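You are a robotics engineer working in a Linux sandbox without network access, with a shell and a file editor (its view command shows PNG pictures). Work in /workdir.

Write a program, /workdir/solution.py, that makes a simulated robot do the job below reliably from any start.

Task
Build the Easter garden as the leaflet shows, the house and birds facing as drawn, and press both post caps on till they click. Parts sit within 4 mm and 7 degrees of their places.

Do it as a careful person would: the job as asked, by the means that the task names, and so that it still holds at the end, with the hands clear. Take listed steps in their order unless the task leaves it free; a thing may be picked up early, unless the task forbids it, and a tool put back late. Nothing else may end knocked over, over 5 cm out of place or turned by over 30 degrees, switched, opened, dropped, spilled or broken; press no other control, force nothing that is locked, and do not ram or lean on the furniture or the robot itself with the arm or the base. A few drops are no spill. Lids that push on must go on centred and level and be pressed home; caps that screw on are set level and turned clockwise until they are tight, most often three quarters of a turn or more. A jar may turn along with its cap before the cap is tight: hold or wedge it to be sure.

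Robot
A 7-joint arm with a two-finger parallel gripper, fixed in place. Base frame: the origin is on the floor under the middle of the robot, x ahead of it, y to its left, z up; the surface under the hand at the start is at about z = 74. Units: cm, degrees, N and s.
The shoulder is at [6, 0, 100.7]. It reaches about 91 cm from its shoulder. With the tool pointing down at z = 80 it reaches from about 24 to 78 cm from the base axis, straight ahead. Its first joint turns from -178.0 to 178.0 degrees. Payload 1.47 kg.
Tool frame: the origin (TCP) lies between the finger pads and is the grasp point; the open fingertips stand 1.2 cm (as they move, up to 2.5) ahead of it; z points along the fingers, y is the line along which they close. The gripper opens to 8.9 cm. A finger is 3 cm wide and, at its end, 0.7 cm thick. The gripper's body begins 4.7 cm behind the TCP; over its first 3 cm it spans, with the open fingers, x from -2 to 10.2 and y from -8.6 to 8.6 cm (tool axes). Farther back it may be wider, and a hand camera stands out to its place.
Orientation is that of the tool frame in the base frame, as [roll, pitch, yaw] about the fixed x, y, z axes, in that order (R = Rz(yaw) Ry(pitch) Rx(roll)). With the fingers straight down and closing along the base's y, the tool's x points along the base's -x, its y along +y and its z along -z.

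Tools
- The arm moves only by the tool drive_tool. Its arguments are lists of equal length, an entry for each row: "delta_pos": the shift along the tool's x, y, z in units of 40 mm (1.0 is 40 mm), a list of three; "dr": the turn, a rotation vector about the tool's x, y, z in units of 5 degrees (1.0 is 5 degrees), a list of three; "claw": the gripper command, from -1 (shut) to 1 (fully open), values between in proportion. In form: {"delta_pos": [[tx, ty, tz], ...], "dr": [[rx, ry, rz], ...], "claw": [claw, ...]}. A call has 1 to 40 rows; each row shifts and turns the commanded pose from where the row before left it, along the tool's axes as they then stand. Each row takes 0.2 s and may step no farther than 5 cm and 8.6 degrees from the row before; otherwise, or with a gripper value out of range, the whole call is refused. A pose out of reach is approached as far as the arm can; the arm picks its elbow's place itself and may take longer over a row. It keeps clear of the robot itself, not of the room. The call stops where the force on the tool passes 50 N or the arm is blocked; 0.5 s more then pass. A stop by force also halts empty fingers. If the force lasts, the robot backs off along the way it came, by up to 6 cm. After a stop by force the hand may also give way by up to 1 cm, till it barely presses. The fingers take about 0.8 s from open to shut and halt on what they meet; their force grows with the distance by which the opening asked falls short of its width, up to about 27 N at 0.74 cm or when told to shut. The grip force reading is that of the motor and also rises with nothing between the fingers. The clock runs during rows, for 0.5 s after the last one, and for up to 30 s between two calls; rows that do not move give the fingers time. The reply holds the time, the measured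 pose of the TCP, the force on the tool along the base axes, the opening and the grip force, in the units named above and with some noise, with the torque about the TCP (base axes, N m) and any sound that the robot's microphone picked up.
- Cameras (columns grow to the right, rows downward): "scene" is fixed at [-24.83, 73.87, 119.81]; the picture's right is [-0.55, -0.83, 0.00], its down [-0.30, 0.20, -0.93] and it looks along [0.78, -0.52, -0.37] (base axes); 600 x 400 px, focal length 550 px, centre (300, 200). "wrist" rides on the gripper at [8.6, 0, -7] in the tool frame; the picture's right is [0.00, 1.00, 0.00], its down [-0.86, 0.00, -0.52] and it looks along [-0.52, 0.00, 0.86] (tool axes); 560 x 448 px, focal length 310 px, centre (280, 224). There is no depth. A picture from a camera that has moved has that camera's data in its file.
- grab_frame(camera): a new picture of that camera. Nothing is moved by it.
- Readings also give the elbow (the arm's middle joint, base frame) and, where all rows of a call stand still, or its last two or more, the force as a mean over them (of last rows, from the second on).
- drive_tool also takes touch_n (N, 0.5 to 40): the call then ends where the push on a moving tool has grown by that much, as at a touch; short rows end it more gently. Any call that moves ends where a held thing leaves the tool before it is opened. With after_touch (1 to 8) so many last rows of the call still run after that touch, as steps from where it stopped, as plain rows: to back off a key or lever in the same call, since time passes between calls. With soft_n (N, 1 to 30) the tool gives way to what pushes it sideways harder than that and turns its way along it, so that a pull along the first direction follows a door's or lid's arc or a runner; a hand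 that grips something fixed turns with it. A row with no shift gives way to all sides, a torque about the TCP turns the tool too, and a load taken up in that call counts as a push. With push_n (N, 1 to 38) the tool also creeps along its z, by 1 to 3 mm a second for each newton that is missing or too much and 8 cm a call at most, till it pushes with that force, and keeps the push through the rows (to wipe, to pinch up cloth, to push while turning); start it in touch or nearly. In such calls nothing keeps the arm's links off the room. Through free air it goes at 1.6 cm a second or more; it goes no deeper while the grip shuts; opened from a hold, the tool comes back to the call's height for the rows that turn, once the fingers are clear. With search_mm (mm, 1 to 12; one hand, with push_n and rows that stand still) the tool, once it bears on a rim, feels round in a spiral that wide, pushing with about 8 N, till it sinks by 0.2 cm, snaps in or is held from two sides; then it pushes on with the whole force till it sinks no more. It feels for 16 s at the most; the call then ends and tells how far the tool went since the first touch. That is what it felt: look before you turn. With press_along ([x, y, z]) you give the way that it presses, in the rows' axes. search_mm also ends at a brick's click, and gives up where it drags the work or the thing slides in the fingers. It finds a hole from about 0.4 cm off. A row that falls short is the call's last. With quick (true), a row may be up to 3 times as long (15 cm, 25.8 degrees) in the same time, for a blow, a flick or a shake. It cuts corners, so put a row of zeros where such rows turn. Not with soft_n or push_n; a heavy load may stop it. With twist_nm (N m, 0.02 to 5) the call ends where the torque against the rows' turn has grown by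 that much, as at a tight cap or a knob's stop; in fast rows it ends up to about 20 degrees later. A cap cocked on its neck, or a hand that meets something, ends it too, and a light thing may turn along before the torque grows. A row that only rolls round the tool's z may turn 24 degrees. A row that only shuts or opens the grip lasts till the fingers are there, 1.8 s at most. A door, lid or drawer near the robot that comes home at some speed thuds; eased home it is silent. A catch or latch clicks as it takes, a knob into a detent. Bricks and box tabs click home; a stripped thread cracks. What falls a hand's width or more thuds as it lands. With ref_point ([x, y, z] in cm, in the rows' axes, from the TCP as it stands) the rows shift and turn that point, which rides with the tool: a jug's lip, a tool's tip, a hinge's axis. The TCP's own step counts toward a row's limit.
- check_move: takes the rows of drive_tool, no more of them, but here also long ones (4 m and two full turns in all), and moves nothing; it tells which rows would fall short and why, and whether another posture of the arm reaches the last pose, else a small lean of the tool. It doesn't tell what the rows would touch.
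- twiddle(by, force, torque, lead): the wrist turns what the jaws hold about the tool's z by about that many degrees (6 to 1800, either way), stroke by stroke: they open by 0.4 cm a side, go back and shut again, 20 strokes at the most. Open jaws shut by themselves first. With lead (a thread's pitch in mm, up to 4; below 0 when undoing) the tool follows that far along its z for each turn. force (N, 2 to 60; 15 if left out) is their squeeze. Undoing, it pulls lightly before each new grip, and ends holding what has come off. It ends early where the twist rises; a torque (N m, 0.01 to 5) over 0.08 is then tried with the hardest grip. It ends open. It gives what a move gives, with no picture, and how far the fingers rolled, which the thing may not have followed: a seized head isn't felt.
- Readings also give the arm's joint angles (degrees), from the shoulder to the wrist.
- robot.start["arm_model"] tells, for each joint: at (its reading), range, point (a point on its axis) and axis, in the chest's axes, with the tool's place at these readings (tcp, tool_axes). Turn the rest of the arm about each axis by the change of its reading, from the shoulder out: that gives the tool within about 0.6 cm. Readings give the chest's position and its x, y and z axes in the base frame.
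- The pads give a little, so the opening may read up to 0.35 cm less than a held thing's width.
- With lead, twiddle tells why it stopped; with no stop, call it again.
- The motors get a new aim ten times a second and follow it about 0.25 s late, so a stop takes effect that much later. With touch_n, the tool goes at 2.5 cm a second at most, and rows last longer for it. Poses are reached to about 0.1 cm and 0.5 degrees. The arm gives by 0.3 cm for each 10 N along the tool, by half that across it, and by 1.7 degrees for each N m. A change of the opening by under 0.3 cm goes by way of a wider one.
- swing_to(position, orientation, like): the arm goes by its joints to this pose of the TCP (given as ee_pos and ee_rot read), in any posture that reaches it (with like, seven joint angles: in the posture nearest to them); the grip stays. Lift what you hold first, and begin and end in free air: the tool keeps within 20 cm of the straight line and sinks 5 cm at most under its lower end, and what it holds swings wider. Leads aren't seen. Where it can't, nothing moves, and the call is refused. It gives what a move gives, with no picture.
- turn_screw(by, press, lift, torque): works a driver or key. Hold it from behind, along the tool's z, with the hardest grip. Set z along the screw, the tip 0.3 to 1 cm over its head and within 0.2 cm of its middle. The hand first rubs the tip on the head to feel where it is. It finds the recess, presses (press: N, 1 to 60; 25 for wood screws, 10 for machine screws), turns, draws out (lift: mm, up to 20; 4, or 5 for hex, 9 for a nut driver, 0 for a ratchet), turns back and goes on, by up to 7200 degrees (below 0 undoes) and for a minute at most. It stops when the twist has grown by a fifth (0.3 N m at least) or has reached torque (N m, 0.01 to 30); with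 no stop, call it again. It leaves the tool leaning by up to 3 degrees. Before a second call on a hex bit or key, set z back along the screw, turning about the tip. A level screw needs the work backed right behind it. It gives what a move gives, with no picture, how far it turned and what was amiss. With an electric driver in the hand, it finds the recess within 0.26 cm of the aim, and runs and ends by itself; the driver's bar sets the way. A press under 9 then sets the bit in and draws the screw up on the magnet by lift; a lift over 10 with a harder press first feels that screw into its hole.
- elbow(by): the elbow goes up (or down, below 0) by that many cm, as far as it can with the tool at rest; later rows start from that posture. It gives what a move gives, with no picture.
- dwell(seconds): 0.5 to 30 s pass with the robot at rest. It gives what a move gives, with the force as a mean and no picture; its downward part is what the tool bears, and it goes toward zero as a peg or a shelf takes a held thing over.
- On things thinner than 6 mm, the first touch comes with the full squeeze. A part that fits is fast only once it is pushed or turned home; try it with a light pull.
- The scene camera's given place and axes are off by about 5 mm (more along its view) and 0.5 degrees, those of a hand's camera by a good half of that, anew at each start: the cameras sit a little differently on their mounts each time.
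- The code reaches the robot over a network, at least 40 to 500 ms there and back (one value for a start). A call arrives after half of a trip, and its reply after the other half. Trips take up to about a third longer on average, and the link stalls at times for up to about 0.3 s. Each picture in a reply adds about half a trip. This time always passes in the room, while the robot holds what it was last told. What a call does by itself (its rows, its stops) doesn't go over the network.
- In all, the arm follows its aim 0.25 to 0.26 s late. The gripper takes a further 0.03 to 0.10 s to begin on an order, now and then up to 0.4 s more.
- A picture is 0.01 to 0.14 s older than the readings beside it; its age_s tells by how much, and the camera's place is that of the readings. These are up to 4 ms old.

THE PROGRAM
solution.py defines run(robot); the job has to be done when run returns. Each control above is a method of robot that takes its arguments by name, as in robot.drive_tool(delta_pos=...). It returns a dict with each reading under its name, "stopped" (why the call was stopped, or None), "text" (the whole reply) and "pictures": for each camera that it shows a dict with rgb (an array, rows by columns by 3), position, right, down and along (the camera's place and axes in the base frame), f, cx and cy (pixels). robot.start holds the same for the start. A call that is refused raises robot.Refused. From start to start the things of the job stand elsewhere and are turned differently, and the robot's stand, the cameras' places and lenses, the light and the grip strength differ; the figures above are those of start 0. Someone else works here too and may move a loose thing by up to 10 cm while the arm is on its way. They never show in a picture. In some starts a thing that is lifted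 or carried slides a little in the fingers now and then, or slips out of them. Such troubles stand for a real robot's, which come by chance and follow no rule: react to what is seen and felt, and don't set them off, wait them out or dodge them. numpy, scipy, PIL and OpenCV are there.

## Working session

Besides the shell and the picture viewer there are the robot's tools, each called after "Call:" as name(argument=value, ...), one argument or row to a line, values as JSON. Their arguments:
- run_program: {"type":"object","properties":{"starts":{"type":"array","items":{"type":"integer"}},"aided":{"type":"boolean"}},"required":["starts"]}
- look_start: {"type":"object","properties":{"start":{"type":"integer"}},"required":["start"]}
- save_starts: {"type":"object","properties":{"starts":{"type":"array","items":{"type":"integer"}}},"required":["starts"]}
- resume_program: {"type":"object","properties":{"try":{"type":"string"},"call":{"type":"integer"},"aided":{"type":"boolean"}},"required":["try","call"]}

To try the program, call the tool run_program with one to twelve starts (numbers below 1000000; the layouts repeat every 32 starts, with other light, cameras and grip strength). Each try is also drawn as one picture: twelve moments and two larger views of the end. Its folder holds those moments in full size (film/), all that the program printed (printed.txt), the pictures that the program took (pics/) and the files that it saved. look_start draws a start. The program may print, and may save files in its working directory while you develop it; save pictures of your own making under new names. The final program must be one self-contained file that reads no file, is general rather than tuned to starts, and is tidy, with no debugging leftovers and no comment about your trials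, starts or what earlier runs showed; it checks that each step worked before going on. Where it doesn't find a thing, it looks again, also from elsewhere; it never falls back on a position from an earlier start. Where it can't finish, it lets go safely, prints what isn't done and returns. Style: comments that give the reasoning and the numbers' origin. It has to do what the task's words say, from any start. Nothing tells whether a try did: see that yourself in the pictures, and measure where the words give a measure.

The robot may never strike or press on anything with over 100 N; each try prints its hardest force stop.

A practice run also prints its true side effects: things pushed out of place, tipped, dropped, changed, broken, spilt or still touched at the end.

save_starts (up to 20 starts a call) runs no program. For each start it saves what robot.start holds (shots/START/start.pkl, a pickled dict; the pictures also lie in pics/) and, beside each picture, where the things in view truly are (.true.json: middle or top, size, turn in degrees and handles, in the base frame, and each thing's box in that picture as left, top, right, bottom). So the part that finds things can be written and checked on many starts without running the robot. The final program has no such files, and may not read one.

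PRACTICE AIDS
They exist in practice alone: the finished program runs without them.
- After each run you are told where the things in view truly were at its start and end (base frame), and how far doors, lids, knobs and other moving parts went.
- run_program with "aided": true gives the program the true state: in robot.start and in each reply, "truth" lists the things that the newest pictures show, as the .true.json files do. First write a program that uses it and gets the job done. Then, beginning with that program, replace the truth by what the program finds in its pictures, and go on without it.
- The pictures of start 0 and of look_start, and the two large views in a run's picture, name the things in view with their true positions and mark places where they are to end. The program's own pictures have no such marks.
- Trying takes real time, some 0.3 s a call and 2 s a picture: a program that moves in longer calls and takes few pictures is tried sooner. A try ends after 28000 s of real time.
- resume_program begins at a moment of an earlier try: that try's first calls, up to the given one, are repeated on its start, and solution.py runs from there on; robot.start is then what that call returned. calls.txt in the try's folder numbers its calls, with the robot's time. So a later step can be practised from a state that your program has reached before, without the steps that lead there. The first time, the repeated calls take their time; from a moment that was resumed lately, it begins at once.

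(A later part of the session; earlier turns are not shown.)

```bash
cd /workdir; cat src/g_plan.py
```

```text
# ---------------------------------------------------------------------------------------------
# Planning: room for the hand, routes, viewpoints and grasps
# ---------------------------------------------------------------------------------------------

# Points on a finger and on its knuckle: along the tool's x, outward from the pad, back from the tip.
TAPER = ((0, 0.72), (0.6, 0.9), (1.2, 1.1), (1.9, 1.3), (2.7, 1.4), (3.5, 1.45), (4.3, 1.5))
FINGER = np.array([(x, out, back) for x in np.linspace(-1.5, 1.5, 5) for back, thick in TAPER for out in (0, thick)])
KNUCKLE = np.array([(x, out, back) for x in (-1.8, -0.6, 0.6, 1.8)
                    for out, back in ((1, 4.4), (2, 4.4), (2.8, 5.2), (3.6, 6.2), (4.2, 7.4), (4.2, 8.6))])
# Points on the rest of the hand, from the robot's sheet and the scene camera's pictures.
HAND = np.vstack([box((-2.1, 0, 2.1), np.linspace(-5, 5, 7), (-4.7,)),
                  *[box((-half, half), np.linspace(-5, 5, 6), (z,))
                    for half, z in ((2.6, -7), (3.4, -9.5), (3.9, -12), (3.9, -15))],
                  lathe([(4.5, -18), (4.8, -21), (5, -24), (5, -28)], sides=10),
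                  box((-6, -4), (-1.8, 0, 1.8), (-8, -10.3, -12.5)),  # the block on the back of the hand
                  box((7, 9, 11), (-1.6, 0, 1.6), (-6.2, -10)), box((5.5,), (0,), (-10.5,))])  # the camera
CAMERA_PLACE = np.array([8.6, 0, -7])


def both_sides(points, gaps):
    """Finger points in the tool's frame for each of the gaps."""
    gaps = np.reshape(gaps, (-1, 1))
    x, y, z = np.broadcast_arrays(points[:, 0], gaps / 2 + points[:, 1], fingertip(gaps) - points[:, 2])
    return np.concatenate([np.stack([x, y, z], -1), np.stack([x, -y, z], -1)], 1)


def carried(tools, points):
    return np.float32(points) @ np.float32(tools[:, :3, :3].transpose(0, 2, 1)) + np.float32(tools[:, None, :3, 3])


def headroom(relief, tools, points, margin):
    """For each tool pose, how high the lowest of the points stays over all that is within `margin` of it."""
    placed = carried(tools, points)
    return (placed[..., 2] - relief.at(placed, margin)).min(1)


def raised(relief, tool, load):
    """The tool's pose, lifted until all the points that ride with it are well clear of everything."""
    return shifted(tool, max(0.0, 2.0 - headroom(relief, tool[None], load, 2.0)[0]) * UP)


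def room(relief, tools, gaps):
    """The free width (cm, in steps) beside the fingers at each tool pose; below 0 where the hand doesn't fit."""
    free, gaps = np.full(len(tools), -1.0), np.broadcast_to(gaps, len(tools))
    left = np.nonzero(headroom(relief, tools, HAND, 1.2) > 0.6)[0]
    left = left[headroom(relief, tools[left], both_sides(KNUCKLE, gaps[left]), 0.5) > 0.3]
    for margin in (0.0, 0.2, 0.4, 0.7):
        left = left[headroom(relief, tools[left], both_sides(FINGER, gaps[left]), margin) > 0.1]
        free[left] = margin
        if margin == 0.2:  # more counts only where the rest of the hand has room to spare as well
            left = left[headroom(relief, tools[left], HAND, 2.0) > 1.0]
    return free


def cramp(free):
    """The cost of so little room."""
    return np.interp(free, (0, 0.2, 0.4, 0.7), (6, 2.5, 0.8, 0))


def along_tool(tools, distance):
    moved = np.array(tools)
    moved[..., :3, 3] += np.reshape(distance, np.shape(distance) + (1,)) * moved[..., :3, 2]
    return moved


def approach_to(tools):
    """The hand comes straight down by 3 cm, and goes the last 3 cm along the fingers."""
    above = along_tool(tools, -3.0)
    above[..., 2, 3] += 3
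    return above


class Router:
    """Postures and swings that keep the arm, the hand and what it holds off everything."""

    DETOURS = ((0, 0), (4, 0), (8, 0), (4, 8), (12, 5), (8, 15), (20, 10), (14, 24), (6, -8))  # cm up and drawn in

    def __init__(self, kinematics):
        self.kinematics = kinematics

    def arm_clear(self, relief, q):
        """Whether the wrist and forearm stay off the table's things, and the hand off the robot."""
        tools, joints, _ = self.kinematics.forward(q)
        wrist, elbow, shoulder = joints[:, 5], joints[:, 3], self.kinematics.shoulder
        links = np.stack([wrist, 0.7 * wrist + 0.3 * elbow, 0.4 * wrist + 0.6 * elbow], 1)
        clear = (links[..., 2] - relief.at(links, 6.0)).min(1) > 6  # these links are up to 6 cm in radius
        hand = np.concatenate([carried(tools, HAND[::3]), wrist[:, None]], 1)
        for a, b, radius in ((shoulder - 30 * UP, shoulder, 12.0), (shoulder, elbow, 12.0), (elbow, links[:, 1], 7.0)):
            a, b = (np.broadcast_to(end, wrist.shape)[:, None] for end in (a, b))
            share = np.clip(((hand - a) * (b - a)).sum(-1) / ((b - a) ** 2).sum(-1), 0, 1)
            clear &= np.linalg.norm(hand - a - share[..., None] * (b - a), axis=-1).min(1) > radius
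        return clear

    def postures(self, relief, tools, seeds=None):
        q, reached = self.kinematics.inverse(tools, seeds)
        return q, reached & self.arm_clear(relief, q)

    def in_reach(self, tools):
        """A quick first test: the flange's place lies in the shell that the arm can reach."""
        distance = np.linalg.norm(along_tool(tools, -24.7)[..., :3, 3] - self.kinematics.shoulder, axis=-1)
        return (distance > 17) & (distance < 73)

    def route(self, relief, q0, T0, T1, load, refusals=0):
        """The plainest list of swings (a pose and a posture each) from T0 to T1, both in free air; or None.

        A swing goes straight in the joints and may sag, so it is tried higher, in more pieces, and
        drawn in toward the robot, away from the leaflet. `load` holds all points that ride with the tool.
        Each time that the robot has refused a swing, the wider detours come first.
        """
        (qa,), _ = self.kinematics.inverse(T0, q0)
        (qb,), reached = self.postures(relief, T1)
        least = min(1.2, headroom(relief, T0[None], load, 1.5)[0] - 0.2)
        detours = np.roll(self.DETOURS, -2 * refusals, axis=0) if reached[0] else ()
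        for (lift, back), pieces in itertools.product(detours, (2, 4) if refusals else (1, 2, 4)):
            q = np.linspace(qa, qb, pieces + 1)
            tools = self.kinematics.forward(q)[0]
            tools[1:-1, 2, 3] = np.maximum(tools[1:-1, 2, 3], max(T0[2, 3], T1[2, 3]))
            tools[:, :3, 3] += lift * UP + back * unit((self.kinematics.shoulder - tools[:, :3, 3]) * [1, 1, 0])
            q, good = self.kinematics.inverse(tools, q)
            swings = [*zip(tools, q), (T1, qb)] if lift or back else [*zip(tools[1:-1], q[1:-1]), (T1, qb)]
            starts = [qa] + [posture for _, posture in swings]
            if good.all() and all(self.swing_clear(relief, a, b, load, least) for a, b in zip(starts, starts[1:])):
                return swings
        return None

    def swing_clear(self, relief, qa, qb, load, least):
        path = np.linspace(qa, qb, 4 + int(np.abs(qb - qa).max() / 3))
        tools = self.kinematics.forward(path)[0]
        heights = tools[:, 2, 3]
        return (heights.min() > heights[[0, -1]].min() - 3 and headroom(relief, tools, load, 1.5).min() > least
                and self.arm_clear(relief, path[2:]).all())

    def viewpoints(self, arm, relief, screens, points, load, distances, count, slant):
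        """Tool poses from which the camera sees the points well, from sides as far apart as may be."""
        target = points.mean(0)
        outward = unit((target - self.kinematics.shoulder) * [1, 1, 0])
        sights = [-UP] + [turn(UP, a) @ outward * np.sin(s) - UP * np.cos(s)
                          for s in np.radians([20, 35, 50]) for a in range(0, 360, 30)]
        tools, along, cost = [], [], []
        for sight, (rank, distance) in itertools.product(sights, enumerate(distances)):
            covered = hidden(screens, target - distance * sight, points, 0.3).mean()
            for a in range(0, 360, 90):
                tools.append(arm.looking(target, sight, distance, turn(UP, a) @ outward, 10))
                along.append(sight)
                cost.append(8 * covered + 1.5 * rank + ((angle(sight, -UP) - slant) / 25) ** 2)
        tools, along, cost = np.array(tools), np.array(along), np.array(cost)
        keep = self.in_reach(tools) & (headroom(relief, tools, load, 2.0) > 2)
        if not keep.any():
            return []
        tools, along, cost = tools[keep], along[keep], cost[keep]
        q, good = self.postures(relief, tools)
        cost, chosen, last = np.where(good, cost + strain_of(q), np.inf), [], arm.q
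        while len(chosen) < count and np.isfinite(cost.min()):
            best = (cost + np.abs(q - last).max(1) / 90).argmin()
            chosen.append(tools[best])
            apart, last = angle(along, along[best]), q[best]
            cost = np.where(apart < 10, np.inf, cost + 8 * np.maximum(0, 1 - apart / 55))
        return chosen


# Where the fingers may close on each part: the point midway between the pads, the closing
# direction (None: any way across the part's axis), the width there, and a cost for lesser holds.
HOLDS = {
    POST: [((0, 0, z), axis, 1.6, cost) for z, cost in ((3.2, 0), (4.0, 0.3)) for axis in (X_AXIS, Y_AXIS)],
    PICKET: [((0, y, z), axis, width, cost) for z in (4.2, 5.6)
             for y, axis, width, cost in ((0, Y_AXIS, 0.5, 0), (-0.24, X_AXIS, 1.8, 0.5), (0.24, X_AXIS, 1.8, 0.5))],
    RAIL: [*[((x, 0, z), Y_AXIS, 1.7, abs(x) / 3) for x in (0, -3.4, 3.4) for z in (0.25, 0.55)],
           ((0, 0, 0.4), UP, 0.8, 3)],
    CAP: [((0, 0, 0.95), None, 2.02, 0)],
    HOUSE: [((0, 0, z), axis, width, 0) for z in (3.4, 4.6) for axis, width in ((X_AXIS, 4.8), (Y_AXIS, 4.0))],
    ROOF: [((0, 0, 1.2), Y_AXIS, 4.8, 0), ((0, 0, 0.2), X_AXIS, 6.2, 3)],
    HEN: [((0, 0, 2.75), Y_AXIS, 2.6, 0), ((0.18, 0, 4.6), X_AXIS, 4.88, 3), ((0, 0, 2.75), X_AXIS, 3.98, 3)],
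    CHICK: [((0, 0, 2.28), None, 2.9, 0)],
    EGG: [((0, 0, 2.49), None, 2.6, 0)],
    **{tulip: [((0, 0, 6.0), None, 2.15, 0), ((0, 0, 3.2), None, 0.6, 1)] for tulip in TULIPS.values()},
}
# Flat pads don't square a round body, so the camera has to see how its peg or stem stands.
FOOT_IN_SIGHT = {CHICK: 1.0, EGG: 2.0, **{tulip: 0.4 for tulip in TULIPS.values()}}


class Grasps:
    """Ways to hold a part: the tool's poses in its frame, the fingers' gap when shut and open, and costs.

    `blind` is a further cost, for setting the part into a hole when the camera can't see its foot.
    """

    PLAY = 0.4  # cm between each open finger and the part
    # Where the hold lies on the pads: from their middle line and back from the tip. The corners reach flat things.
    ON_PADS = [*itertools.product((-0.9, -0.45, 0, 0.45, 0.9), (0.4, 0.6, 0.9, 1.4, 2.2)), (-1.25, 0.25), (1.25, 0.25)]

    def __init__(self, tools, width, opening, cost, blind=0.0, rough=False):
        self.tools, self.width, self.opening = np.array(tools), np.array(width), np.array(opening)
        self.cost, self.blind, self.rough = np.array(cost), np.array(blind), rough

    @classmethod
    def on(cls, model, T):
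        """All that suit a part which lies as it does at T."""
        up = T[2, :3]
        standing = abs(up[2]) > 0.8
        # Finer steps for a lying part: to stand it up, the hand has few degrees to spare at either end.
        leans = range(-70, 71, 10 if standing else 4)
        found = []
        for centre, axis, width, cost in HOLDS[model]:
            if axis is not None:
                axes = [axis, -axis]
            else:  # a standing part is taken from any side, a lying one with the fingers about level
                level = unit(np.cross(UP, up) + 1e-6 * X_AXIS)
                sides = range(0, 360, 15) if standing else (0, 20, -20, 180, 160, 200)
                axes = [turn(UP, a) @ level for a in sides]
            for y in (a for a in axes if abs(a @ up) < 0.65):
                down = unit(y * (y @ up) - up)
                found += [(*centre, *y, *down, lean, *at, width, cost) for lean in leans for at in cls.ON_PADS]
        found = np.reshape(found, (-1, 14))
        centre, y, down, (lean, x, depth, width, cost) = found[:, :3], found[:, 3:6], found[:, 6:9], found[:, 9:].T
        z = down * np.cos(np.radians(lean))[:, None] + np.cross(y, down) * np.sin(np.radians(lean))[:, None]
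        tools = np.tile(np.eye(4), (len(found), 1, 1))
        tools[:, :3, :3] = np.stack([np.cross(y, z), y, z], -1)
        tip = fingertip(width)
        tools[:, :3, 3] = centre - x[:, None] * tools[:, :3, 0] - (tip - depth)[:, None] * z
        seen = (np.float32(model.skin) - np.float32(tools[:, None, :3, 3])) @ np.float32(tools[:, :3, :3])
        ahead, aside = seen[..., 2] - np.float32(tip[:, None]), np.abs(seen[..., 0])
        pinched, passed = ((np.abs(seen[..., 1]) * ((aside < 1.5 + slack) & (ahead < slack))).max(1)
                           for slack in (0.15, 0.4))
        # Nothing wider than the hold may come between the pads, and nothing may reach the palm.
        fits = (pinched < width / 2 + 0.09) & (np.where(aside < 12, seen[..., 2], 0).min(1) > -3.9)
        opening = np.minimum(2 * (np.maximum(passed, width / 2) + cls.PLAY), Arm.WIDEST)
        cost = cost + 1.2 * x ** 2 + np.interp(depth, (0.25, 0.4, 0.6, 0.9, 1.4, 2.2), (9, 4, 1.2, 0.3, 0, 0.1))
        sight = angle(tools[:, :3, :3] @ CAMERA_PLACE + tools[:, :3, 3], UP)
        blind = FOOT_IN_SIGHT.get(model, 0) * np.interp(sight, (30, 45, 55), (6, 2, 0))
        return cls(tools[fits], width[fits], opening[fits], cost[fits], blind[fits])

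    @classmethod
    def anyhow(cls, model, T, relief, router, rng):
        """Rough pinches from any side, good enough to fetch a part out of a tight or far spot.

        The part turns to suit the pads as they shut. It stays between them unless it is much wider
        just outside them than inside; their friction holds on a slope of 30 degrees.
        """
        R = Rotation.random(300000, rng).as_matrix()
        # Half of the tries close along the part's own axes.
        R[::2, :, 1] = rng.choice(np.vstack([T[:3, :3].T, -T[:3, :3].T]), len(R) // 2)
        R[:, :, 0] = unit(np.cross(R[:, :, 1], R[:, :, 2]))
        R[:, :, 2] = np.cross(R[:, :, 0], R[:, :, 1])
        R = R[(R[:, 2, 2] < -0.3) & (np.abs(R[:, 2, 1]) < 0.5)]
        skin = apply(T, model.skin)
        tips = np.tile(np.eye(4), (len(R), 1, 1))  # frames between the fingertips
        tips[:, :3, :3] = R
        tips[:, :3, 3] = rng.choice(skin, len(R)) + rng.uniform(-1.4, 1.4, (len(R), 1)) * R[:, :, 0] + 1.5 * R[:, :, 2]
        tools = along_tool(tips, -2.5)
        tips = tips[router.in_reach(tools) & (headroom(relief, tools, HAND[::3], 1.2) > -1.5)][:8000]

        def between(slack):
            """The part's width between pads that are so much larger, and how far off centre it is there."""
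            on_pads = (np.abs(seen[..., 0]) < 1.5 + slack) & (seen[..., 2] < slack)
            low, high = np.where(on_pads, seen[..., 1], 9).min(1), np.where(on_pads, seen[..., 1], -9).max(1)
            return np.clip(high - low, 0, Arm.WIDEST), (low + high) / 2

        for last in (False, False, True):  # the fingers are centred on it, and raised until they stand on nothing
            seen = (np.float32(skin) - np.float32(tips[:, None, :3, 3])) @ np.float32(tips[:, :3, :3])
            (width, _), (outer, off) = between(0), between(0.3)
            opening = np.minimum(outer + 2 * (cls.PLAY + last * np.abs(off)), Arm.WIDEST)
            if not last:
                tips[:, :3, 3] += off[:, None] * tips[:, :3, 1]
                tools = along_tool(tips, -fingertip(width))
                heights = [headroom(relief, tools, both_sides(FINGER, gaps), 0.2) for gaps in (width, opening)]
                tips[:, 2, 3] += np.maximum(0, 0.15 - np.min(heights, 0))
        slope = (outer - between(-0.15)[0]) / 0.9
        # The share of the part's width that only the pads' rims hold.
        shallow = sum(1 - between(-inset)[0] / (outer + 0.01) for inset in (0.3, 0.6))
        off_palm = seen[..., 2].min(1, where=np.abs(seen[..., 0]) < 12, initial=0) > -5.5
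        fits = (slope < 0.6) & (width > 0.45) & (outer < Arm.WIDEST - 0.6) & (np.abs(off) < 0.4) & off_palm
        every = cls(inv(T) @ along_tool(tips, -fingertip(width)), width, opening, 6 * slope + 2.5 * shallow)
        best = np.argsort(every.cost + every.costs_at(relief, router, T, fits, 0.7))[:min(400, fits.sum())]
        best = best[fits[best]]
        return cls(every.tools[best], width[best], opening[best], every.cost[best], rough=True)

    def costs_at(self, relief, router, T, among, lean_weight):
        """What it costs to have the hand at each grasp with the part at T (inf where it can't be)."""
        cost = np.full(len(self.tools), np.inf)
        tools = T @ self.tools
        lean = angle(tools[:, :3, 2], -UP)
        among = np.nonzero(among & (lean < 85) & router.in_reach(tools))[0]
        free = room(relief, tools[among], self.opening[among])
        for back, gaps in ((0, self.width), (1.5, self.opening), (3, self.opening)):
            among, free = among[free >= 0], free[free >= 0]
            free = np.minimum(free, room(relief, along_tool(tools[among], -back), gaps[among]))
        cost[among[free >= 0]] = (cramp(free) + lean_weight * (lean[among] / 45) ** 2)[free >= 0]
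        return cost

    def costs_in(self, seat, relief, router, among):
        """The same for a seat. In a holder or on the mat the fingers may touch first, and the part drop by 0.5 cm."""
        cost = self.costs_at(relief, router, seat.T, among, 1.5)
        if seat.carrier.model in (HOLDERS, MAT):
            higher = self.costs_at(relief, router, shifted(seat.T, 0.5 * UP), among & (cost > 2.5), 1.5)
            cost = np.minimum(cost, 2.5 + higher)
        return cost + seat.cost + self.blind * (seat.depth > 0)


class Move:
    """A grasp and the seat to which it takes the part. `risk` is the share of the cost that lies in picking it up."""

    def __init__(self, grasps, k, seat, seats, cost, risk):
        self.tool, self.width, self.opening = grasps.tools[k], grasps.width[k], grasps.opening[k]
        self.seat, self.seats = seat, seats  # any of the `seats` would do
        self.rough, self.cost, self.risk = grasps.rough, cost, risk


def plan_move(grasps, T, seats, relief, router):
    """The cheapest move of a part from T (None: it is in the hand) to one of the seats, or None."""
    picking = grasps.cost + (0 if T is None else grasps.costs_at(relief, router, T, np.isfinite(grasps.cost), 0.7))
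    if not seats or not np.isfinite(picking).any():
        return None
    goals = np.array([seat.T for seat in seats])
    costs = np.array([picking + grasps.costs_in(seat, relief, router, np.isfinite(picking)) for seat in seats])
    order = np.argsort(costs, axis=None)[:np.isfinite(costs).sum()]
    which, ks = np.unravel_index(order, costs.shape)
    # Grasps that differ only in where they meet the pads stand or fall together, so keep the best of each.
    _, first = np.unique(np.c_[which, grasps.tools[ks, :3, :3].reshape(-1, 9).round(2)], axis=0, return_index=True)
    first = np.sort(first)[:900]
    for batch in np.array_split(first, len(first) // 100 + 1) if len(first) else ():
        ends = [goals[which[batch]]] if T is None else [T, goals[which[batch]]]
        tools = np.vstack([end @ grasps.tools[ks[batch]] for end in ends])
        above, good = router.postures(relief, approach_to(tools))
        q, reached = router.postures(relief, tools, above)
        strain = np.where(good & reached, np.maximum(strain_of(above), strain_of(q)), np.inf)
        total = costs[which[batch], ks[batch]] + strain.reshape(len(ends), -1).sum(0)
        if np.isfinite(total.min()):
            best = batch[total.argmin()]
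            return Move(grasps, ks[best], seats[which[best]], seats, total.min(), picking[ks[best]])
    return None


def strain_of(q):
    """A cost for postures that are twisted, folded tight or nearly stretched, where small moves go badly."""
    return ((q[:, 2] / 60) ** 2 + 0.3 * (q[:, 4] / 90) ** 2 + 0.3 * (q[:, 6] / 160) ** 4
            + (np.maximum(q[:, 3] - 155, 0) / 10) ** 2 + (np.maximum(52 - q[:, 3], 0) / 12) ** 2)
```

```bash
cd /workdir; cat src/d_vision.py; cat src/b_kit.py
```

```text
# ---------------------------------------------------------------------------------------------
# Pictures, and fitting a model's outline to the edges in them
# ---------------------------------------------------------------------------------------------

def camera_pose(picture):
    axes = np.array([picture["right"], picture["down"], picture["along"]]).T
    return pose(picture["position"], Rotation.from_matrix(axes).as_matrix())


class View:
    """A picture and its camera. `mount` is the camera's error on its mount, shared by all its views."""

    def __init__(self, picture, mount, tool=None, gap=None):
        self.given, self.mount, self.tool, self.gap = camera_pose(picture), mount, tool, gap
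        self.f, self.centre = picture["f"], np.array([picture["cx"], picture["cy"]]) - 0.5
        self.rgb = np.ascontiguousarray(picture["rgb"], np.uint8)
        self.size = np.array(self.rgb.shape[1::-1])
        self.heeded = np.ones(self.rgb.shape[:2], np.float32)  # 0 where edges don't count
        self.mask_fingers()

    @property
    def T(self):
        return self.given @ self.mount

    def mask_fingers(self, pads_too=True):
        """Notes where the fingers don't hide the view. What they hold shows in front of their pads."""
        fingers = np.zeros(self.rgb.shape[:2], np.uint8)
        for corners in finger_blocks(self.gap) if self.tool is not None else ():
            pixels = self.pixels(apply(self.tool, corners[pads_too | (corners[:, 0] > 0)]))
            cv2.fillConvexPoly(fingers, cv2.convexHull(pixels.round().astype(np.int32)), 1)
        self.clear = cv2.dilate(fingers, np.ones((7, 7), np.uint8)) == 0

    def pixels(self, points):
        seen = apply(inv(self.T), points)
        return seen[..., :2] / np.maximum(seen[..., 2:], 0.5) * self.f + self.centre

    def cells(self, points, R, offsets):
        """For many turns and offsets of some points: their columns and rows in a map with a border of one pixel."""
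        axes, eye = self.T[:3, :3], self.T[:3, 3]
        seen = points @ np.float32(R.transpose(0, 2, 1) @ axes) + np.float32((offsets - eye) @ axes)[:, None]
        pixels = seen[..., :2] / np.maximum(seen[..., 2:], 0.5) * self.f + np.float32(self.centre + 1.5)
        return np.moveaxis(np.clip(pixels, 0, self.size + 1).astype(np.int32), -1, 0)

    def rays(self, pixels):
        return unit(np.c_[(pixels - self.centre) / self.f, np.ones(len(pixels))]) @ self.T[:3, :3].T

    def on_level(self, pixels, z):
        """Where the pixels' rays meet a level plane."""
        rays, origin = self.rays(pixels), self.T[:3, 3]
        return origin + rays * ((z - origin[2]) / np.minimum(rays[:, 2], -1e-3))[:, None]

    def shows(self, pixels, border=4):
        """Whether the pixels lie in the picture and beside the fingers."""
        at = np.clip(np.round(pixels), 0, self.size - 1).astype(int)
        return ((pixels >= border) & (pixels < self.size - border)).all(-1) & self.clear[at[..., 1], at[..., 0]]


def hidden(things, origin, points, slack=0.05):
    """Which points one of the things (pairs of a model and a pose) hides from the origin."""
    reach, rays = np.linalg.norm(points - origin, axis=1), unit(points - origin)
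    covered = np.zeros(len(points), bool)
    for model, T in things:
        to = apply(T, model.middle) - origin
        near = np.nonzero(to @ to - (rays @ to) ** 2 < model.radius ** 2)[0]
        if len(near):
            covered[near] |= cast(model.bulk, apply(inv(T), origin), rays[near] @ T[:3, :3])[0] < reach[near] - slack
    return covered


def outline(model, T, view, others=(), footed=False):
    """Points of the model where the picture should show an edge, and that edge's normals in the picture.

    They lie 2.5 px apart. Where the foot matters most (`footed`), its edges get four times as many,
    and the top, where a tulip's petals leave the model's outline, gets none.
    """
    origin = apply(inv(T), view.T[:3, 3])
    facing = (model.sides * (origin - model.edges[:, :1])).sum(-1) > 0
    crease = facing.all(1) & model.sharp
    chosen = (facing[:, 0] != facing[:, 1]) | crease
    edges, crease = model.edges[chosen], crease[chosen]
    along = np.diff(view.pixels(apply(T, edges)), axis=1)[:, 0]
    length = np.linalg.norm(along, axis=1)
    spacing = np.where(footed & (edges[..., 2].max(1) < PEG + 0.03), 0.6, 2.5)
    count = np.where(length < 0.5, 0, np.clip(length / spacing, 1, 60)).astype(int)
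    edge = np.repeat(np.arange(len(edges)), count)
    share = (np.arange(len(edge)) - (np.cumsum(count) - count)[edge] + 0.5) / count[edge]
    points = edges[edge, 0] + share[:, None] * (edges[edge, 1] - edges[edge, 0])
    pixels = view.pixels(apply(T, points))
    keep = view.shows(pixels) & ~(footed & (points[:, 2] > 6.3))
    keep[keep] = ~hidden([(model, T), *others], view.T[:3, 3], apply(T, points[keep]))
    points, pixels, edge = points[keep], pixels[keep], edge[keep]
    normals = unit(along[edge])[:, ::-1] * [1, -1]
    left, right = (cast(model.solids, origin, view.rays(pixels + side * normals) @ T[:3, :3])[1]
                   for side in (1.2, -1.2))
    keep = (model.paints[left] != model.paints[right]) | (crease[edge] & (left == right) & (left >= 0))
    return points[keep], normals[keep]


def nearest_edges(view, pixels, normals, reach):
    """How far along its normal from each pixel an edge lies, and how plain it is (0 to 1)."""
    t = np.arange(-reach - 1, reach + 1.01, 0.25)
    line = pixels[:, None] + t[:, None] * normals[:, None]
    image, across = view.rgb.astype(np.float32), normals[:, None, ::-1] * [1, -1]
    profile = sum(cv2.remap(image, np.float32(line + side * across), None, cv2.INTER_CUBIC) for side in (-1, 0, 1)) / 3
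    slope, t = np.linalg.norm(profile[:, 4:] - profile[:, :-4], axis=2), t[3:-3]
    before, middle, after = slope[:, :-2], slope[:, 1:-1], slope[:, 2:]
    merit = ((middle >= before) & (middle > after)) * np.minimum(middle, 40) * np.exp(-0.5 * (t / (0.6 * reach)) ** 2)
    merit *= cv2.remap(view.heeded, np.float32(line[:, 3:-3]), None, cv2.INTER_NEAREST)
    best = np.arange(len(merit)), merit.argmax(1)
    a, b, c = before[best], middle[best], after[best]
    found = merit[best] > 0
    # The grain makes slopes of about 4 levels a pixel; from 19 on an edge counts in full.
    return t[best[1]] + found * 0.125 * (a - c) / np.minimum(a - 2 * b + c, -1e-6), found * np.clip((b - 4) / 15, 0, 1)


def match(model, T, views, reach, others=(), footed=False):
    """For each view: the outline's points and normals, the pixels of the edges found, and their weights."""
    matches = []
    for view in views:
        points, normals = outline(model, T, view, others, footed)
        if len(points):
            pixels = view.pixels(apply(T, points))
            offset, weight = nearest_edges(view, pixels, normals, reach)
            matches.append((view, points, normals, pixels + offset[:, None] * normals, weight))
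    return matches


def misses(T, view, points, normals, pixels):
    return ((view.pixels(apply(T, points)) - pixels) * normals).sum(1)


def on_edges(T, matches, slack=0.9):
    """The share of the outline that lies within `slack` px of plain edges."""
    on_edge = [np.minimum(1, 2 * m[4]) * (np.abs(misses(T, *m[:4])) < slack) for m in matches]
    return np.concatenate(on_edge).mean() if matches else 0.0


def near(T0, about, shift, degrees, axes=np.eye(3)):
    """A prior: the pose is T0, give or take so much along and about each of the axes (columns)."""
    spread = np.r_[np.broadcast_to(shift, 3), np.radians(np.broadcast_to(degrees, 3))]
    return lambda T: (difference(T, T0, about).reshape(2, 3) @ axes).ravel() / spread


def fit(model, T, views, prior, reaches=(4, 2.5, 1.5), others=(), footed=False):
    """The pose near T whose outline lies on the pictures' edges, and the share of the outline that does."""
    noise = 1.0  # px; neighbouring samples err together, so each counts less than its own scatter says
    for reach in reaches:
        matches = match(model, T, views, reach, others, footed)
        for _ in range(4):
            about = apply(T, model.middle)
            errors = [prior(T)]
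            slopes = [np.array([prior(nudged(T, 1e-4 * step, about)) - errors[0] for step in np.eye(6)]).T / 1e-4]
            for view, points, normals, pixels, weight in matches:
                miss, world = misses(T, view, points, normals, pixels), apply(T, points)
                seen = apply(inv(view.T), world)
                pull = np.c_[normals, -(normals * seen[:, :2]).sum(1) / seen[:, 2]] * (view.f / seen[:, 2:])
                pull = pull @ view.T[:3, :3].T
                weight = np.sqrt(weight / (1 + (miss / (reach / 4)) ** 2)) / noise
                errors.append(weight * miss)
                slopes.append(weight[:, None] * np.c_[pull, np.cross(world - about, pull)])
            J = np.vstack(slopes)
            T = nudged(T, -np.linalg.solve(J.T @ J + np.eye(6), J.T @ np.concatenate(errors)), about)
    return T, on_edges(T, matches, 1.4 if footed else 0.9)  # a held part is so near that the model's own errors show


def calibrate(plate, views, others=()):
    """Corrects the views' mount in place, and gives the plate's pose and how well each view fits it.

    The plate lies level; seen from several sides, its holes tell its place from the camera's error.
    """
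    mount, level = views[0].mount, np.eye(6)[[0, 1, 2, 5]]
    spread = np.r_[0.3, 0.3, 0.5, np.radians([0.3] * 3)]  # the mount's error, as the robot's sheet gives it

    def alone(view):
        """That error puts the plate up to 2 cm off, another way in each view, and so out of the edges' reach."""
        best, support = plate, 0.0
        for by in sorted(box(*[np.arange(-1.6, 1.7, 0.8)] * 2, (0,)), key=np.linalg.norm):
            T = shifted(plate, by)
            fitted = fit(PLATE, T, [view], near(T, PLATE.middle, 1, 1), (8, 5, 3, 2), others)
            best, support = max((best, support), fitted, key=lambda f: f[1])
            if support > 0.8:
                break
        return best

    def errors(x):
        mount[:] = nudged(np.eye(4), x[:6], np.zeros(3))
        T = nudged(plate, x[6:] @ level, plate[:3, 3])
        return np.concatenate([misses(T, *m[:4]) * np.sqrt(m[4]) for m in matches] + [x[:6] / spread])

    matches = [m for view in views for m in match(PLATE, alone(view), [view], 2, others)]
    for tolerance, reach in ((8, 4), (0.8, 2.5), (0.5, 1.5), (0.3, 1.5)):  # px
        x = np.r_[difference(mount, np.eye(4), np.zeros(3)), np.zeros(4)]
        x = least_squares(errors, x, loss="cauchy", f_scale=tolerance, x_scale=np.r_[spread, 0.3, 0.3, 0.3, 0.01],
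                          max_nfev=15).x
        errors(x)
        plate = nudged(plate, x[6:] @ level, plate[:3, 3])
        matches = match(PLATE, plate, views, reach, others)
    for view in views:
        view.mask_fingers()
    return plate, [on_edges(plate, [m]) for m in matches]


ROUND = 24  # so many turns stand for all those of a round part


class Model:
    """A rigid thing made of convex solids, in its own frame. It looks the same in `ways` turns about z."""

    def __init__(self, *solids, ways=1):
        self.ways, self.round = ways, ways == ROUND
        self.symmetries = [pose(R=turn(UP, 360 * k / ways)) for k in range(ways)]
        self.solids = [Solid(*s) for s in solids]
        self.bulk = [s for s in self.solids if not s.mark]
        self.points = np.vstack([s.points for s in self.bulk])
        self.middle = (self.points.min(0) + self.points.max(0)) / 2
        self.radius = np.linalg.norm(self.points - self.middle, axis=1).max()
        self.paints = np.array([s.paint for s in self.solids] + [""])
        self.edges = np.concatenate([s.points[s.ends] for s in self.solids])
        self.sides = np.concatenate([s.sides for s in self.solids])
        self.sharp = np.concatenate([s.sharp for s in self.solids])
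        self.core = max(self.bulk, key=lambda s: s.volume)
        self.balance = np.average([s.balance for s in self.bulk], axis=0, weights=[s.volume for s in self.bulk])
        self.corners = self.points[np.unique((self.points @ all_around(60).T).argmax(0))]

    def distance(self, points):
        return np.min([s.distance(points) for s in self.bulk], axis=0)

    def settled(self, R):
        """The attitude into which it rolls from R on level ground: its weight sinks as long as it can."""
        steps, up = unit(lathe([(0, 1), (0.02, 1), (0.07, 1)], sides=120)), R[2]  # of 0, 1 and 4 degrees, every way
        for _ in range(60):
            ups = steps @ turn_between(UP, up).T
            up = ups[((self.balance - self.points) @ ups.T).max(0).argmin()]
        return turn_between(R @ (UP if up[2] > 0.995 else up), UP) @ R

    def aspects(self):
        """What shows from each of many sides: 80 surface points, their solids and the area they stand for."""
        sides, step = all_around(150), self.radius / 22
        grid = np.stack(np.meshgrid(*[np.arange(-22.0, 23) * step] * 2), -1).reshape(-1, 2)
        points, solids, areas = [], [], []
        for side in sides:
            origin = self.middle + 30 * self.radius * side
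            rays = unit(self.middle + grid @ turn_between(UP, side)[:, :2].T - origin)
            depth, solid = cast(self.solids, origin, rays)
            hits = np.nonzero(solid >= 0)[0]
            some = hits[(np.arange(80) * 0.618 % 1 * len(hits)).astype(int)]
            points.append(origin + rays[some] * depth[some, None])
            solids.append(solid[some])
            areas.append(len(hits) * step ** 2)
        return sides, np.float32(points), np.array(solids), np.array(areas)

    def skin(self):
        """Points all over the surface."""
        return np.vstack([self.points, self.aspects[1].reshape(-1, 3)[::23]])


# ---------------------------------------------------------------------------------------------
# The kit. Its sizes and paints were measured from camera pictures of the parts.
# The kit's frame lies on the mat under the middle of the rail: x runs along the fence to the
# right, y away from the robot. The plate's frame is the same, 15 cm farther back. A part's frame
# has its origin at the foot and z up.
# ---------------------------------------------------------------------------------------------

MAT_THICKNESS = 0.6
PLATE_AT = pose((0, 15, 0))
PLATE_TOP = 2.0
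FENCE_Y = 5.6
POST_XS = (-12.0, 12.0)
PICKET_XS = (-8.5, -5.1, -1.7, 1.7, 5.1, 8.5)
TULIP_HOLES = {"red": (4.8, 1.2), "pink": (8.1, 1.2), "purple": (11.4, 1.2)}
HOUSE_HOLE, HEN_HOLE, EGG_HOLE = (-9.2, 0.2), (-0.8, 0.2), (9.6, -4.4)
CHICK_HOLES = ((-4.8, -4.8), (3.4, -4.6))
PEG = 1.1  # length of the pegs under the parts
SOCKET = 1.2  # depth of the holes, which pickets and stems go into fully
SMALL_PEG = block(0.78, 0.78, 0.05, PEG), "wood"  # its chamfered end doesn't show


def opening(wide, deep, z, x=0.0, y=0.0):
    return block(wide, deep, z - 0.01, z + 0.003, x, y), "hole", True


def plate_model():
    corner = 1.3
    outline = [(sx * (14 - corner + corner * np.cos(a)), sy * (7.5 - corner + corner * np.sin(a)), z)
               for a in np.radians([0, 30, 60, 90]) for sx in (1, -1) for sy in (1, -1) for z in (0, PLATE_TOP)]
    return Model((outline, "green"),
                 *[opening(1.02, 1.02, PLATE_TOP, x, FENCE_Y) for x in POST_XS],
                 *[opening(1.83, 0.53, PLATE_TOP, x, FENCE_Y) for x in PICKET_XS],
                 *[(lathe([(0.31, PLATE_TOP - 0.01), (0.31, PLATE_TOP + 0.003)], *at, 12), "hole", True)
                   for at in TULIP_HOLES.values()],
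                 opening(2.43, 1.23, PLATE_TOP, *HOUSE_HOLE),
                 *[opening(0.83, 0.83, PLATE_TOP, *at) for at in (HEN_HOLE, EGG_HOLE, *CHICK_HOLES)])


def egg_model():
    def radius(z):  # two half ellipses that meet at the widest place
        return 1.3 * np.sqrt(np.clip(1 - ((z - 2.49) / np.where(z < 2.49, 1.655, 1.94)) ** 2, 0, 1))

    a = np.linspace(0, np.pi / 2, 6)
    z = np.r_[2.49 - 1.655 * np.cos(a[:-1]), 2.49 + 1.94 * np.sin(a)]
    return Model(SMALL_PEG, (lathe(zip(radius(z), z)), "teal"),
                 *[(lathe([(radius(h) + 0.015, h) for h in (mid - 0.13, mid + 0.13)]), "white", True)
                   for mid in (2.23, 3.09)], ways=4)


def house_model():
    arch = [(0.89 * np.cos(a), 3.1 + 0.89 * np.sin(a)) for a in np.linspace(0, np.pi, 7)]
    return Model((block(2.4, 1.2, 0, PEG), "wood"), (block(4.8, 4.0, PEG, 5.69), "cream"),
                 (block(1.0, 1.0, 5.69, 6.76), "wood"),
                 (prism(arch + [(-0.89, PEG + 0.02), (0.89, PEG + 0.02)], -2.02, -1.99), "brown", True))


def beak(x0, x1, z):
    return np.vstack([box((x0,), (-0.23, 0.23), (z - 0.22, z + 0.22)), (x1, 0, z)]), "orange"


def tulip_model(paint):
    return Model((lathe([(0.3, 0), (0.3, 5)], sides=12), "stem"),
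                 (lathe([(0.35, 4.83), (0.77, 5.03), (1.02, 5.5), (1.075, 6), (1.03, 6.6), (0.9, 7.25)]), paint),
                 ways=ROUND)


PLATE = plate_model()
# A post is 1.6 cm square, but its rounded edges draw its outline in.
POST = Model((block(0.97, 0.97, 0.02, PEG + 0.02), "wood"), (block(1.54, 1.54, PEG + 0.02, 4.68), "white"),
             (lathe([(0.255, 4.68), (0.255, 6.35), (0.2, 6.5)], sides=12), "wood"), ways=4)
PICKET = Model((prism([(-0.9, 0), (0.9, 0), (-0.9, 6.6), (0.9, 6.6), (-0.1, 7.8), (0.1, 7.8)], -0.25, 0.25), "white"),
               ways=2)
RAIL = Model((block(26, 1.7, 0, 0.8), "white"),
             *[opening(2.09, 0.83, z, x) for x in PICKET_XS for z in (0.8, 0.007)],
             *[opening(0.78, 0.78, z, x) for x in POST_XS for z in (0.8, 0.007)], ways=2)
RAIL.symmetries += [S @ pose((0, 0, 0.8), turn(X_AXIS, 180)) for S in RAIL.symmetries]  # either side may be up
CAP = Model((lathe([(0.68, 0), (0.876, 0.2), (1, 0.45), (1.01, 1.15), (0.97, 1.45), (0.835, 1.72), (0.59, 1.92),
                    (0, 2)]), "blue"),
            (lathe([(0.3, -0.003), (0.3, 0.01)], sides=12), "hole", True), ways=ROUND)
HOUSE = house_model()
ROOF = Model((prism([(-3.1, 0), (3.1, 0), (-3.1, 0.39), (3.1, 0.39), (0, 2.76)], -2.4, 2.4), "red"),
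             opening(1.03, 1.03, 0.007), ways=2)
TULIPS = {paint: tulip_model(paint) for paint in TULIP_HOLES}
HEN = Model(SMALL_PEG, (lathe([(0.86, PEG), (1.01, 1.755)], sides=16), "orange"),
            (ball((0, 0, 2.75), (1.99, 1.3, 1.43)), "white"),
            (ball((1.21, 0, 4.41), (0.88, 0.88, 1.28), 0, 16), "white"),
            (box((0.755, 1.68), (-0.14, 0.14), (5.3, 6.1)), "red"), beak(1.97, 2.62, 4.82),
            (np.vstack([prism([(-1, 4.09), (-1.81, 2.87)], -0.34, 0.34),
                        prism([(-2.26, 4.42), (-2.14, 4.65)], -0.28, 0.28)]), "white"),
            *[(ball((1.62, y, 4.74), [0.13] * 3, 0, 6), "black", True) for y in (-0.65, 0.65)])
CHICK = Model(SMALL_PEG, (ball((0, 0, 2.28), (1.416, 1.416, 1.44)), "yellow"),
              (ball((0.24, 0, 4.36), [1.04] * 3, 0, 16), "yellow"), beak(1.2, 1.83, 4.32),
              *[(ball((-0.08, y, 2.62), (0.81, 0.2, 0.66), 9.5, 10), "yellow") for y in (-1.29, 1.29)],
              *[(ball((0.99, y, 4.74), [0.15] * 3, 0, 6), "black", True) for y in (-0.47, 0.47)])
EGG = egg_model()
NAMES = {POST: "post", PICKET: "picket", RAIL: "rail", CAP: "cap", HOUSE: "house", ROOF: "roof", HEN: "hen",
         CHICK: "chick", EGG: "egg", **{tulip: paint + " tulip" for paint, tulip in TULIPS.items()}}

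HOLDER_TOP = 1.3
RACKED_POSTS = [(x, 6.5) for x in (-21.5, -28)]
RACKED_PICKETS = [(x, y) for y in (14, 21) for x in (-20.5, -25.5, -30.5)]
RAIL_REST = 0.8
TULIP_STANDS = [(x, 21.5) for x in (20.5, 26, 31.5)]
PEG_STANDS = [(21, 14), (28, 14), (33.8, 14), (32, 5.5)]
HOUSE_STAND = (23.5, 5.5)
TABLE_FRONT = -10.3
MAT = Model((box((-39, 39), (-7, 26), (-MAT_THICKNESS, 0)), "mat"))
HOLDERS = Model(*[(block(wide, deep, 0, HOLDER_TOP, x, y), "wood") for x, y, wide, deep in (
                    (-24.75, 6.5, 10.1, 2.6), (-25.5, 14, 14, 2), (-25.5, 21, 14, 2), (26, 21.5, 14.2, 2),
                    (27.4, 14, 16.4, 2.6), (23.5, 5.5, 4.8, 3.6), (32, 5.5, 3.2, 2.6))],
                *[(block(1, 4.4, 0, RAIL_REST, x), "wood") for x in (-8.5, 8.5)],
                *[(lathe([(0.2, 0), (0.2, 0.6)], x, -1.5, 8), "wood") for x, _ in RACKED_POSTS],
                *[opening(0.82, 0.82, HOLDER_TOP, *at) for at in PEG_STANDS],
                opening(2.42, 1.22, HOLDER_TOP, *HOUSE_STAND))
# The leaflet leans back on a foot 19 cm deep; the wedge takes in every lean from 58 to 70 degrees.
LEAFLET = Model(([(x, y, z) for x in (-21, 21) for y, z in ((0, 0), (0, 0.3), (10.5, 28.5), (16.5, 26), (19.1, 0))],
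                 "white"))


def fingertip(gap):
    """How far the fingertips stand ahead of the TCP: the fingers swing on 5.5 cm links."""
    return np.sqrt(5.5 ** 2 - (gap / 2 - 0.9) ** 2) - 2.99


def finger_blocks(gap):
    """The corners of each finger and of its knuckle in the tool's frame, as the wrist camera shows them."""
    outlines = ((1.5, [(0, 0), (0.72, 0), (1.3, 1.9), (1.5, 4.3), (0, 4.3)]),
                (1.8, [(0.1, 4.2), (2.0, 4.2), (3.7, 6.2), (4.2, 8.5), (0.1, 7.0)]))
    return [np.array([(x, side * (gap / 2 + out), fingertip(gap) - back) for out, back in edge for x in (-half, half)])
            for half, edge in outlines for side in (1, -1)]
```

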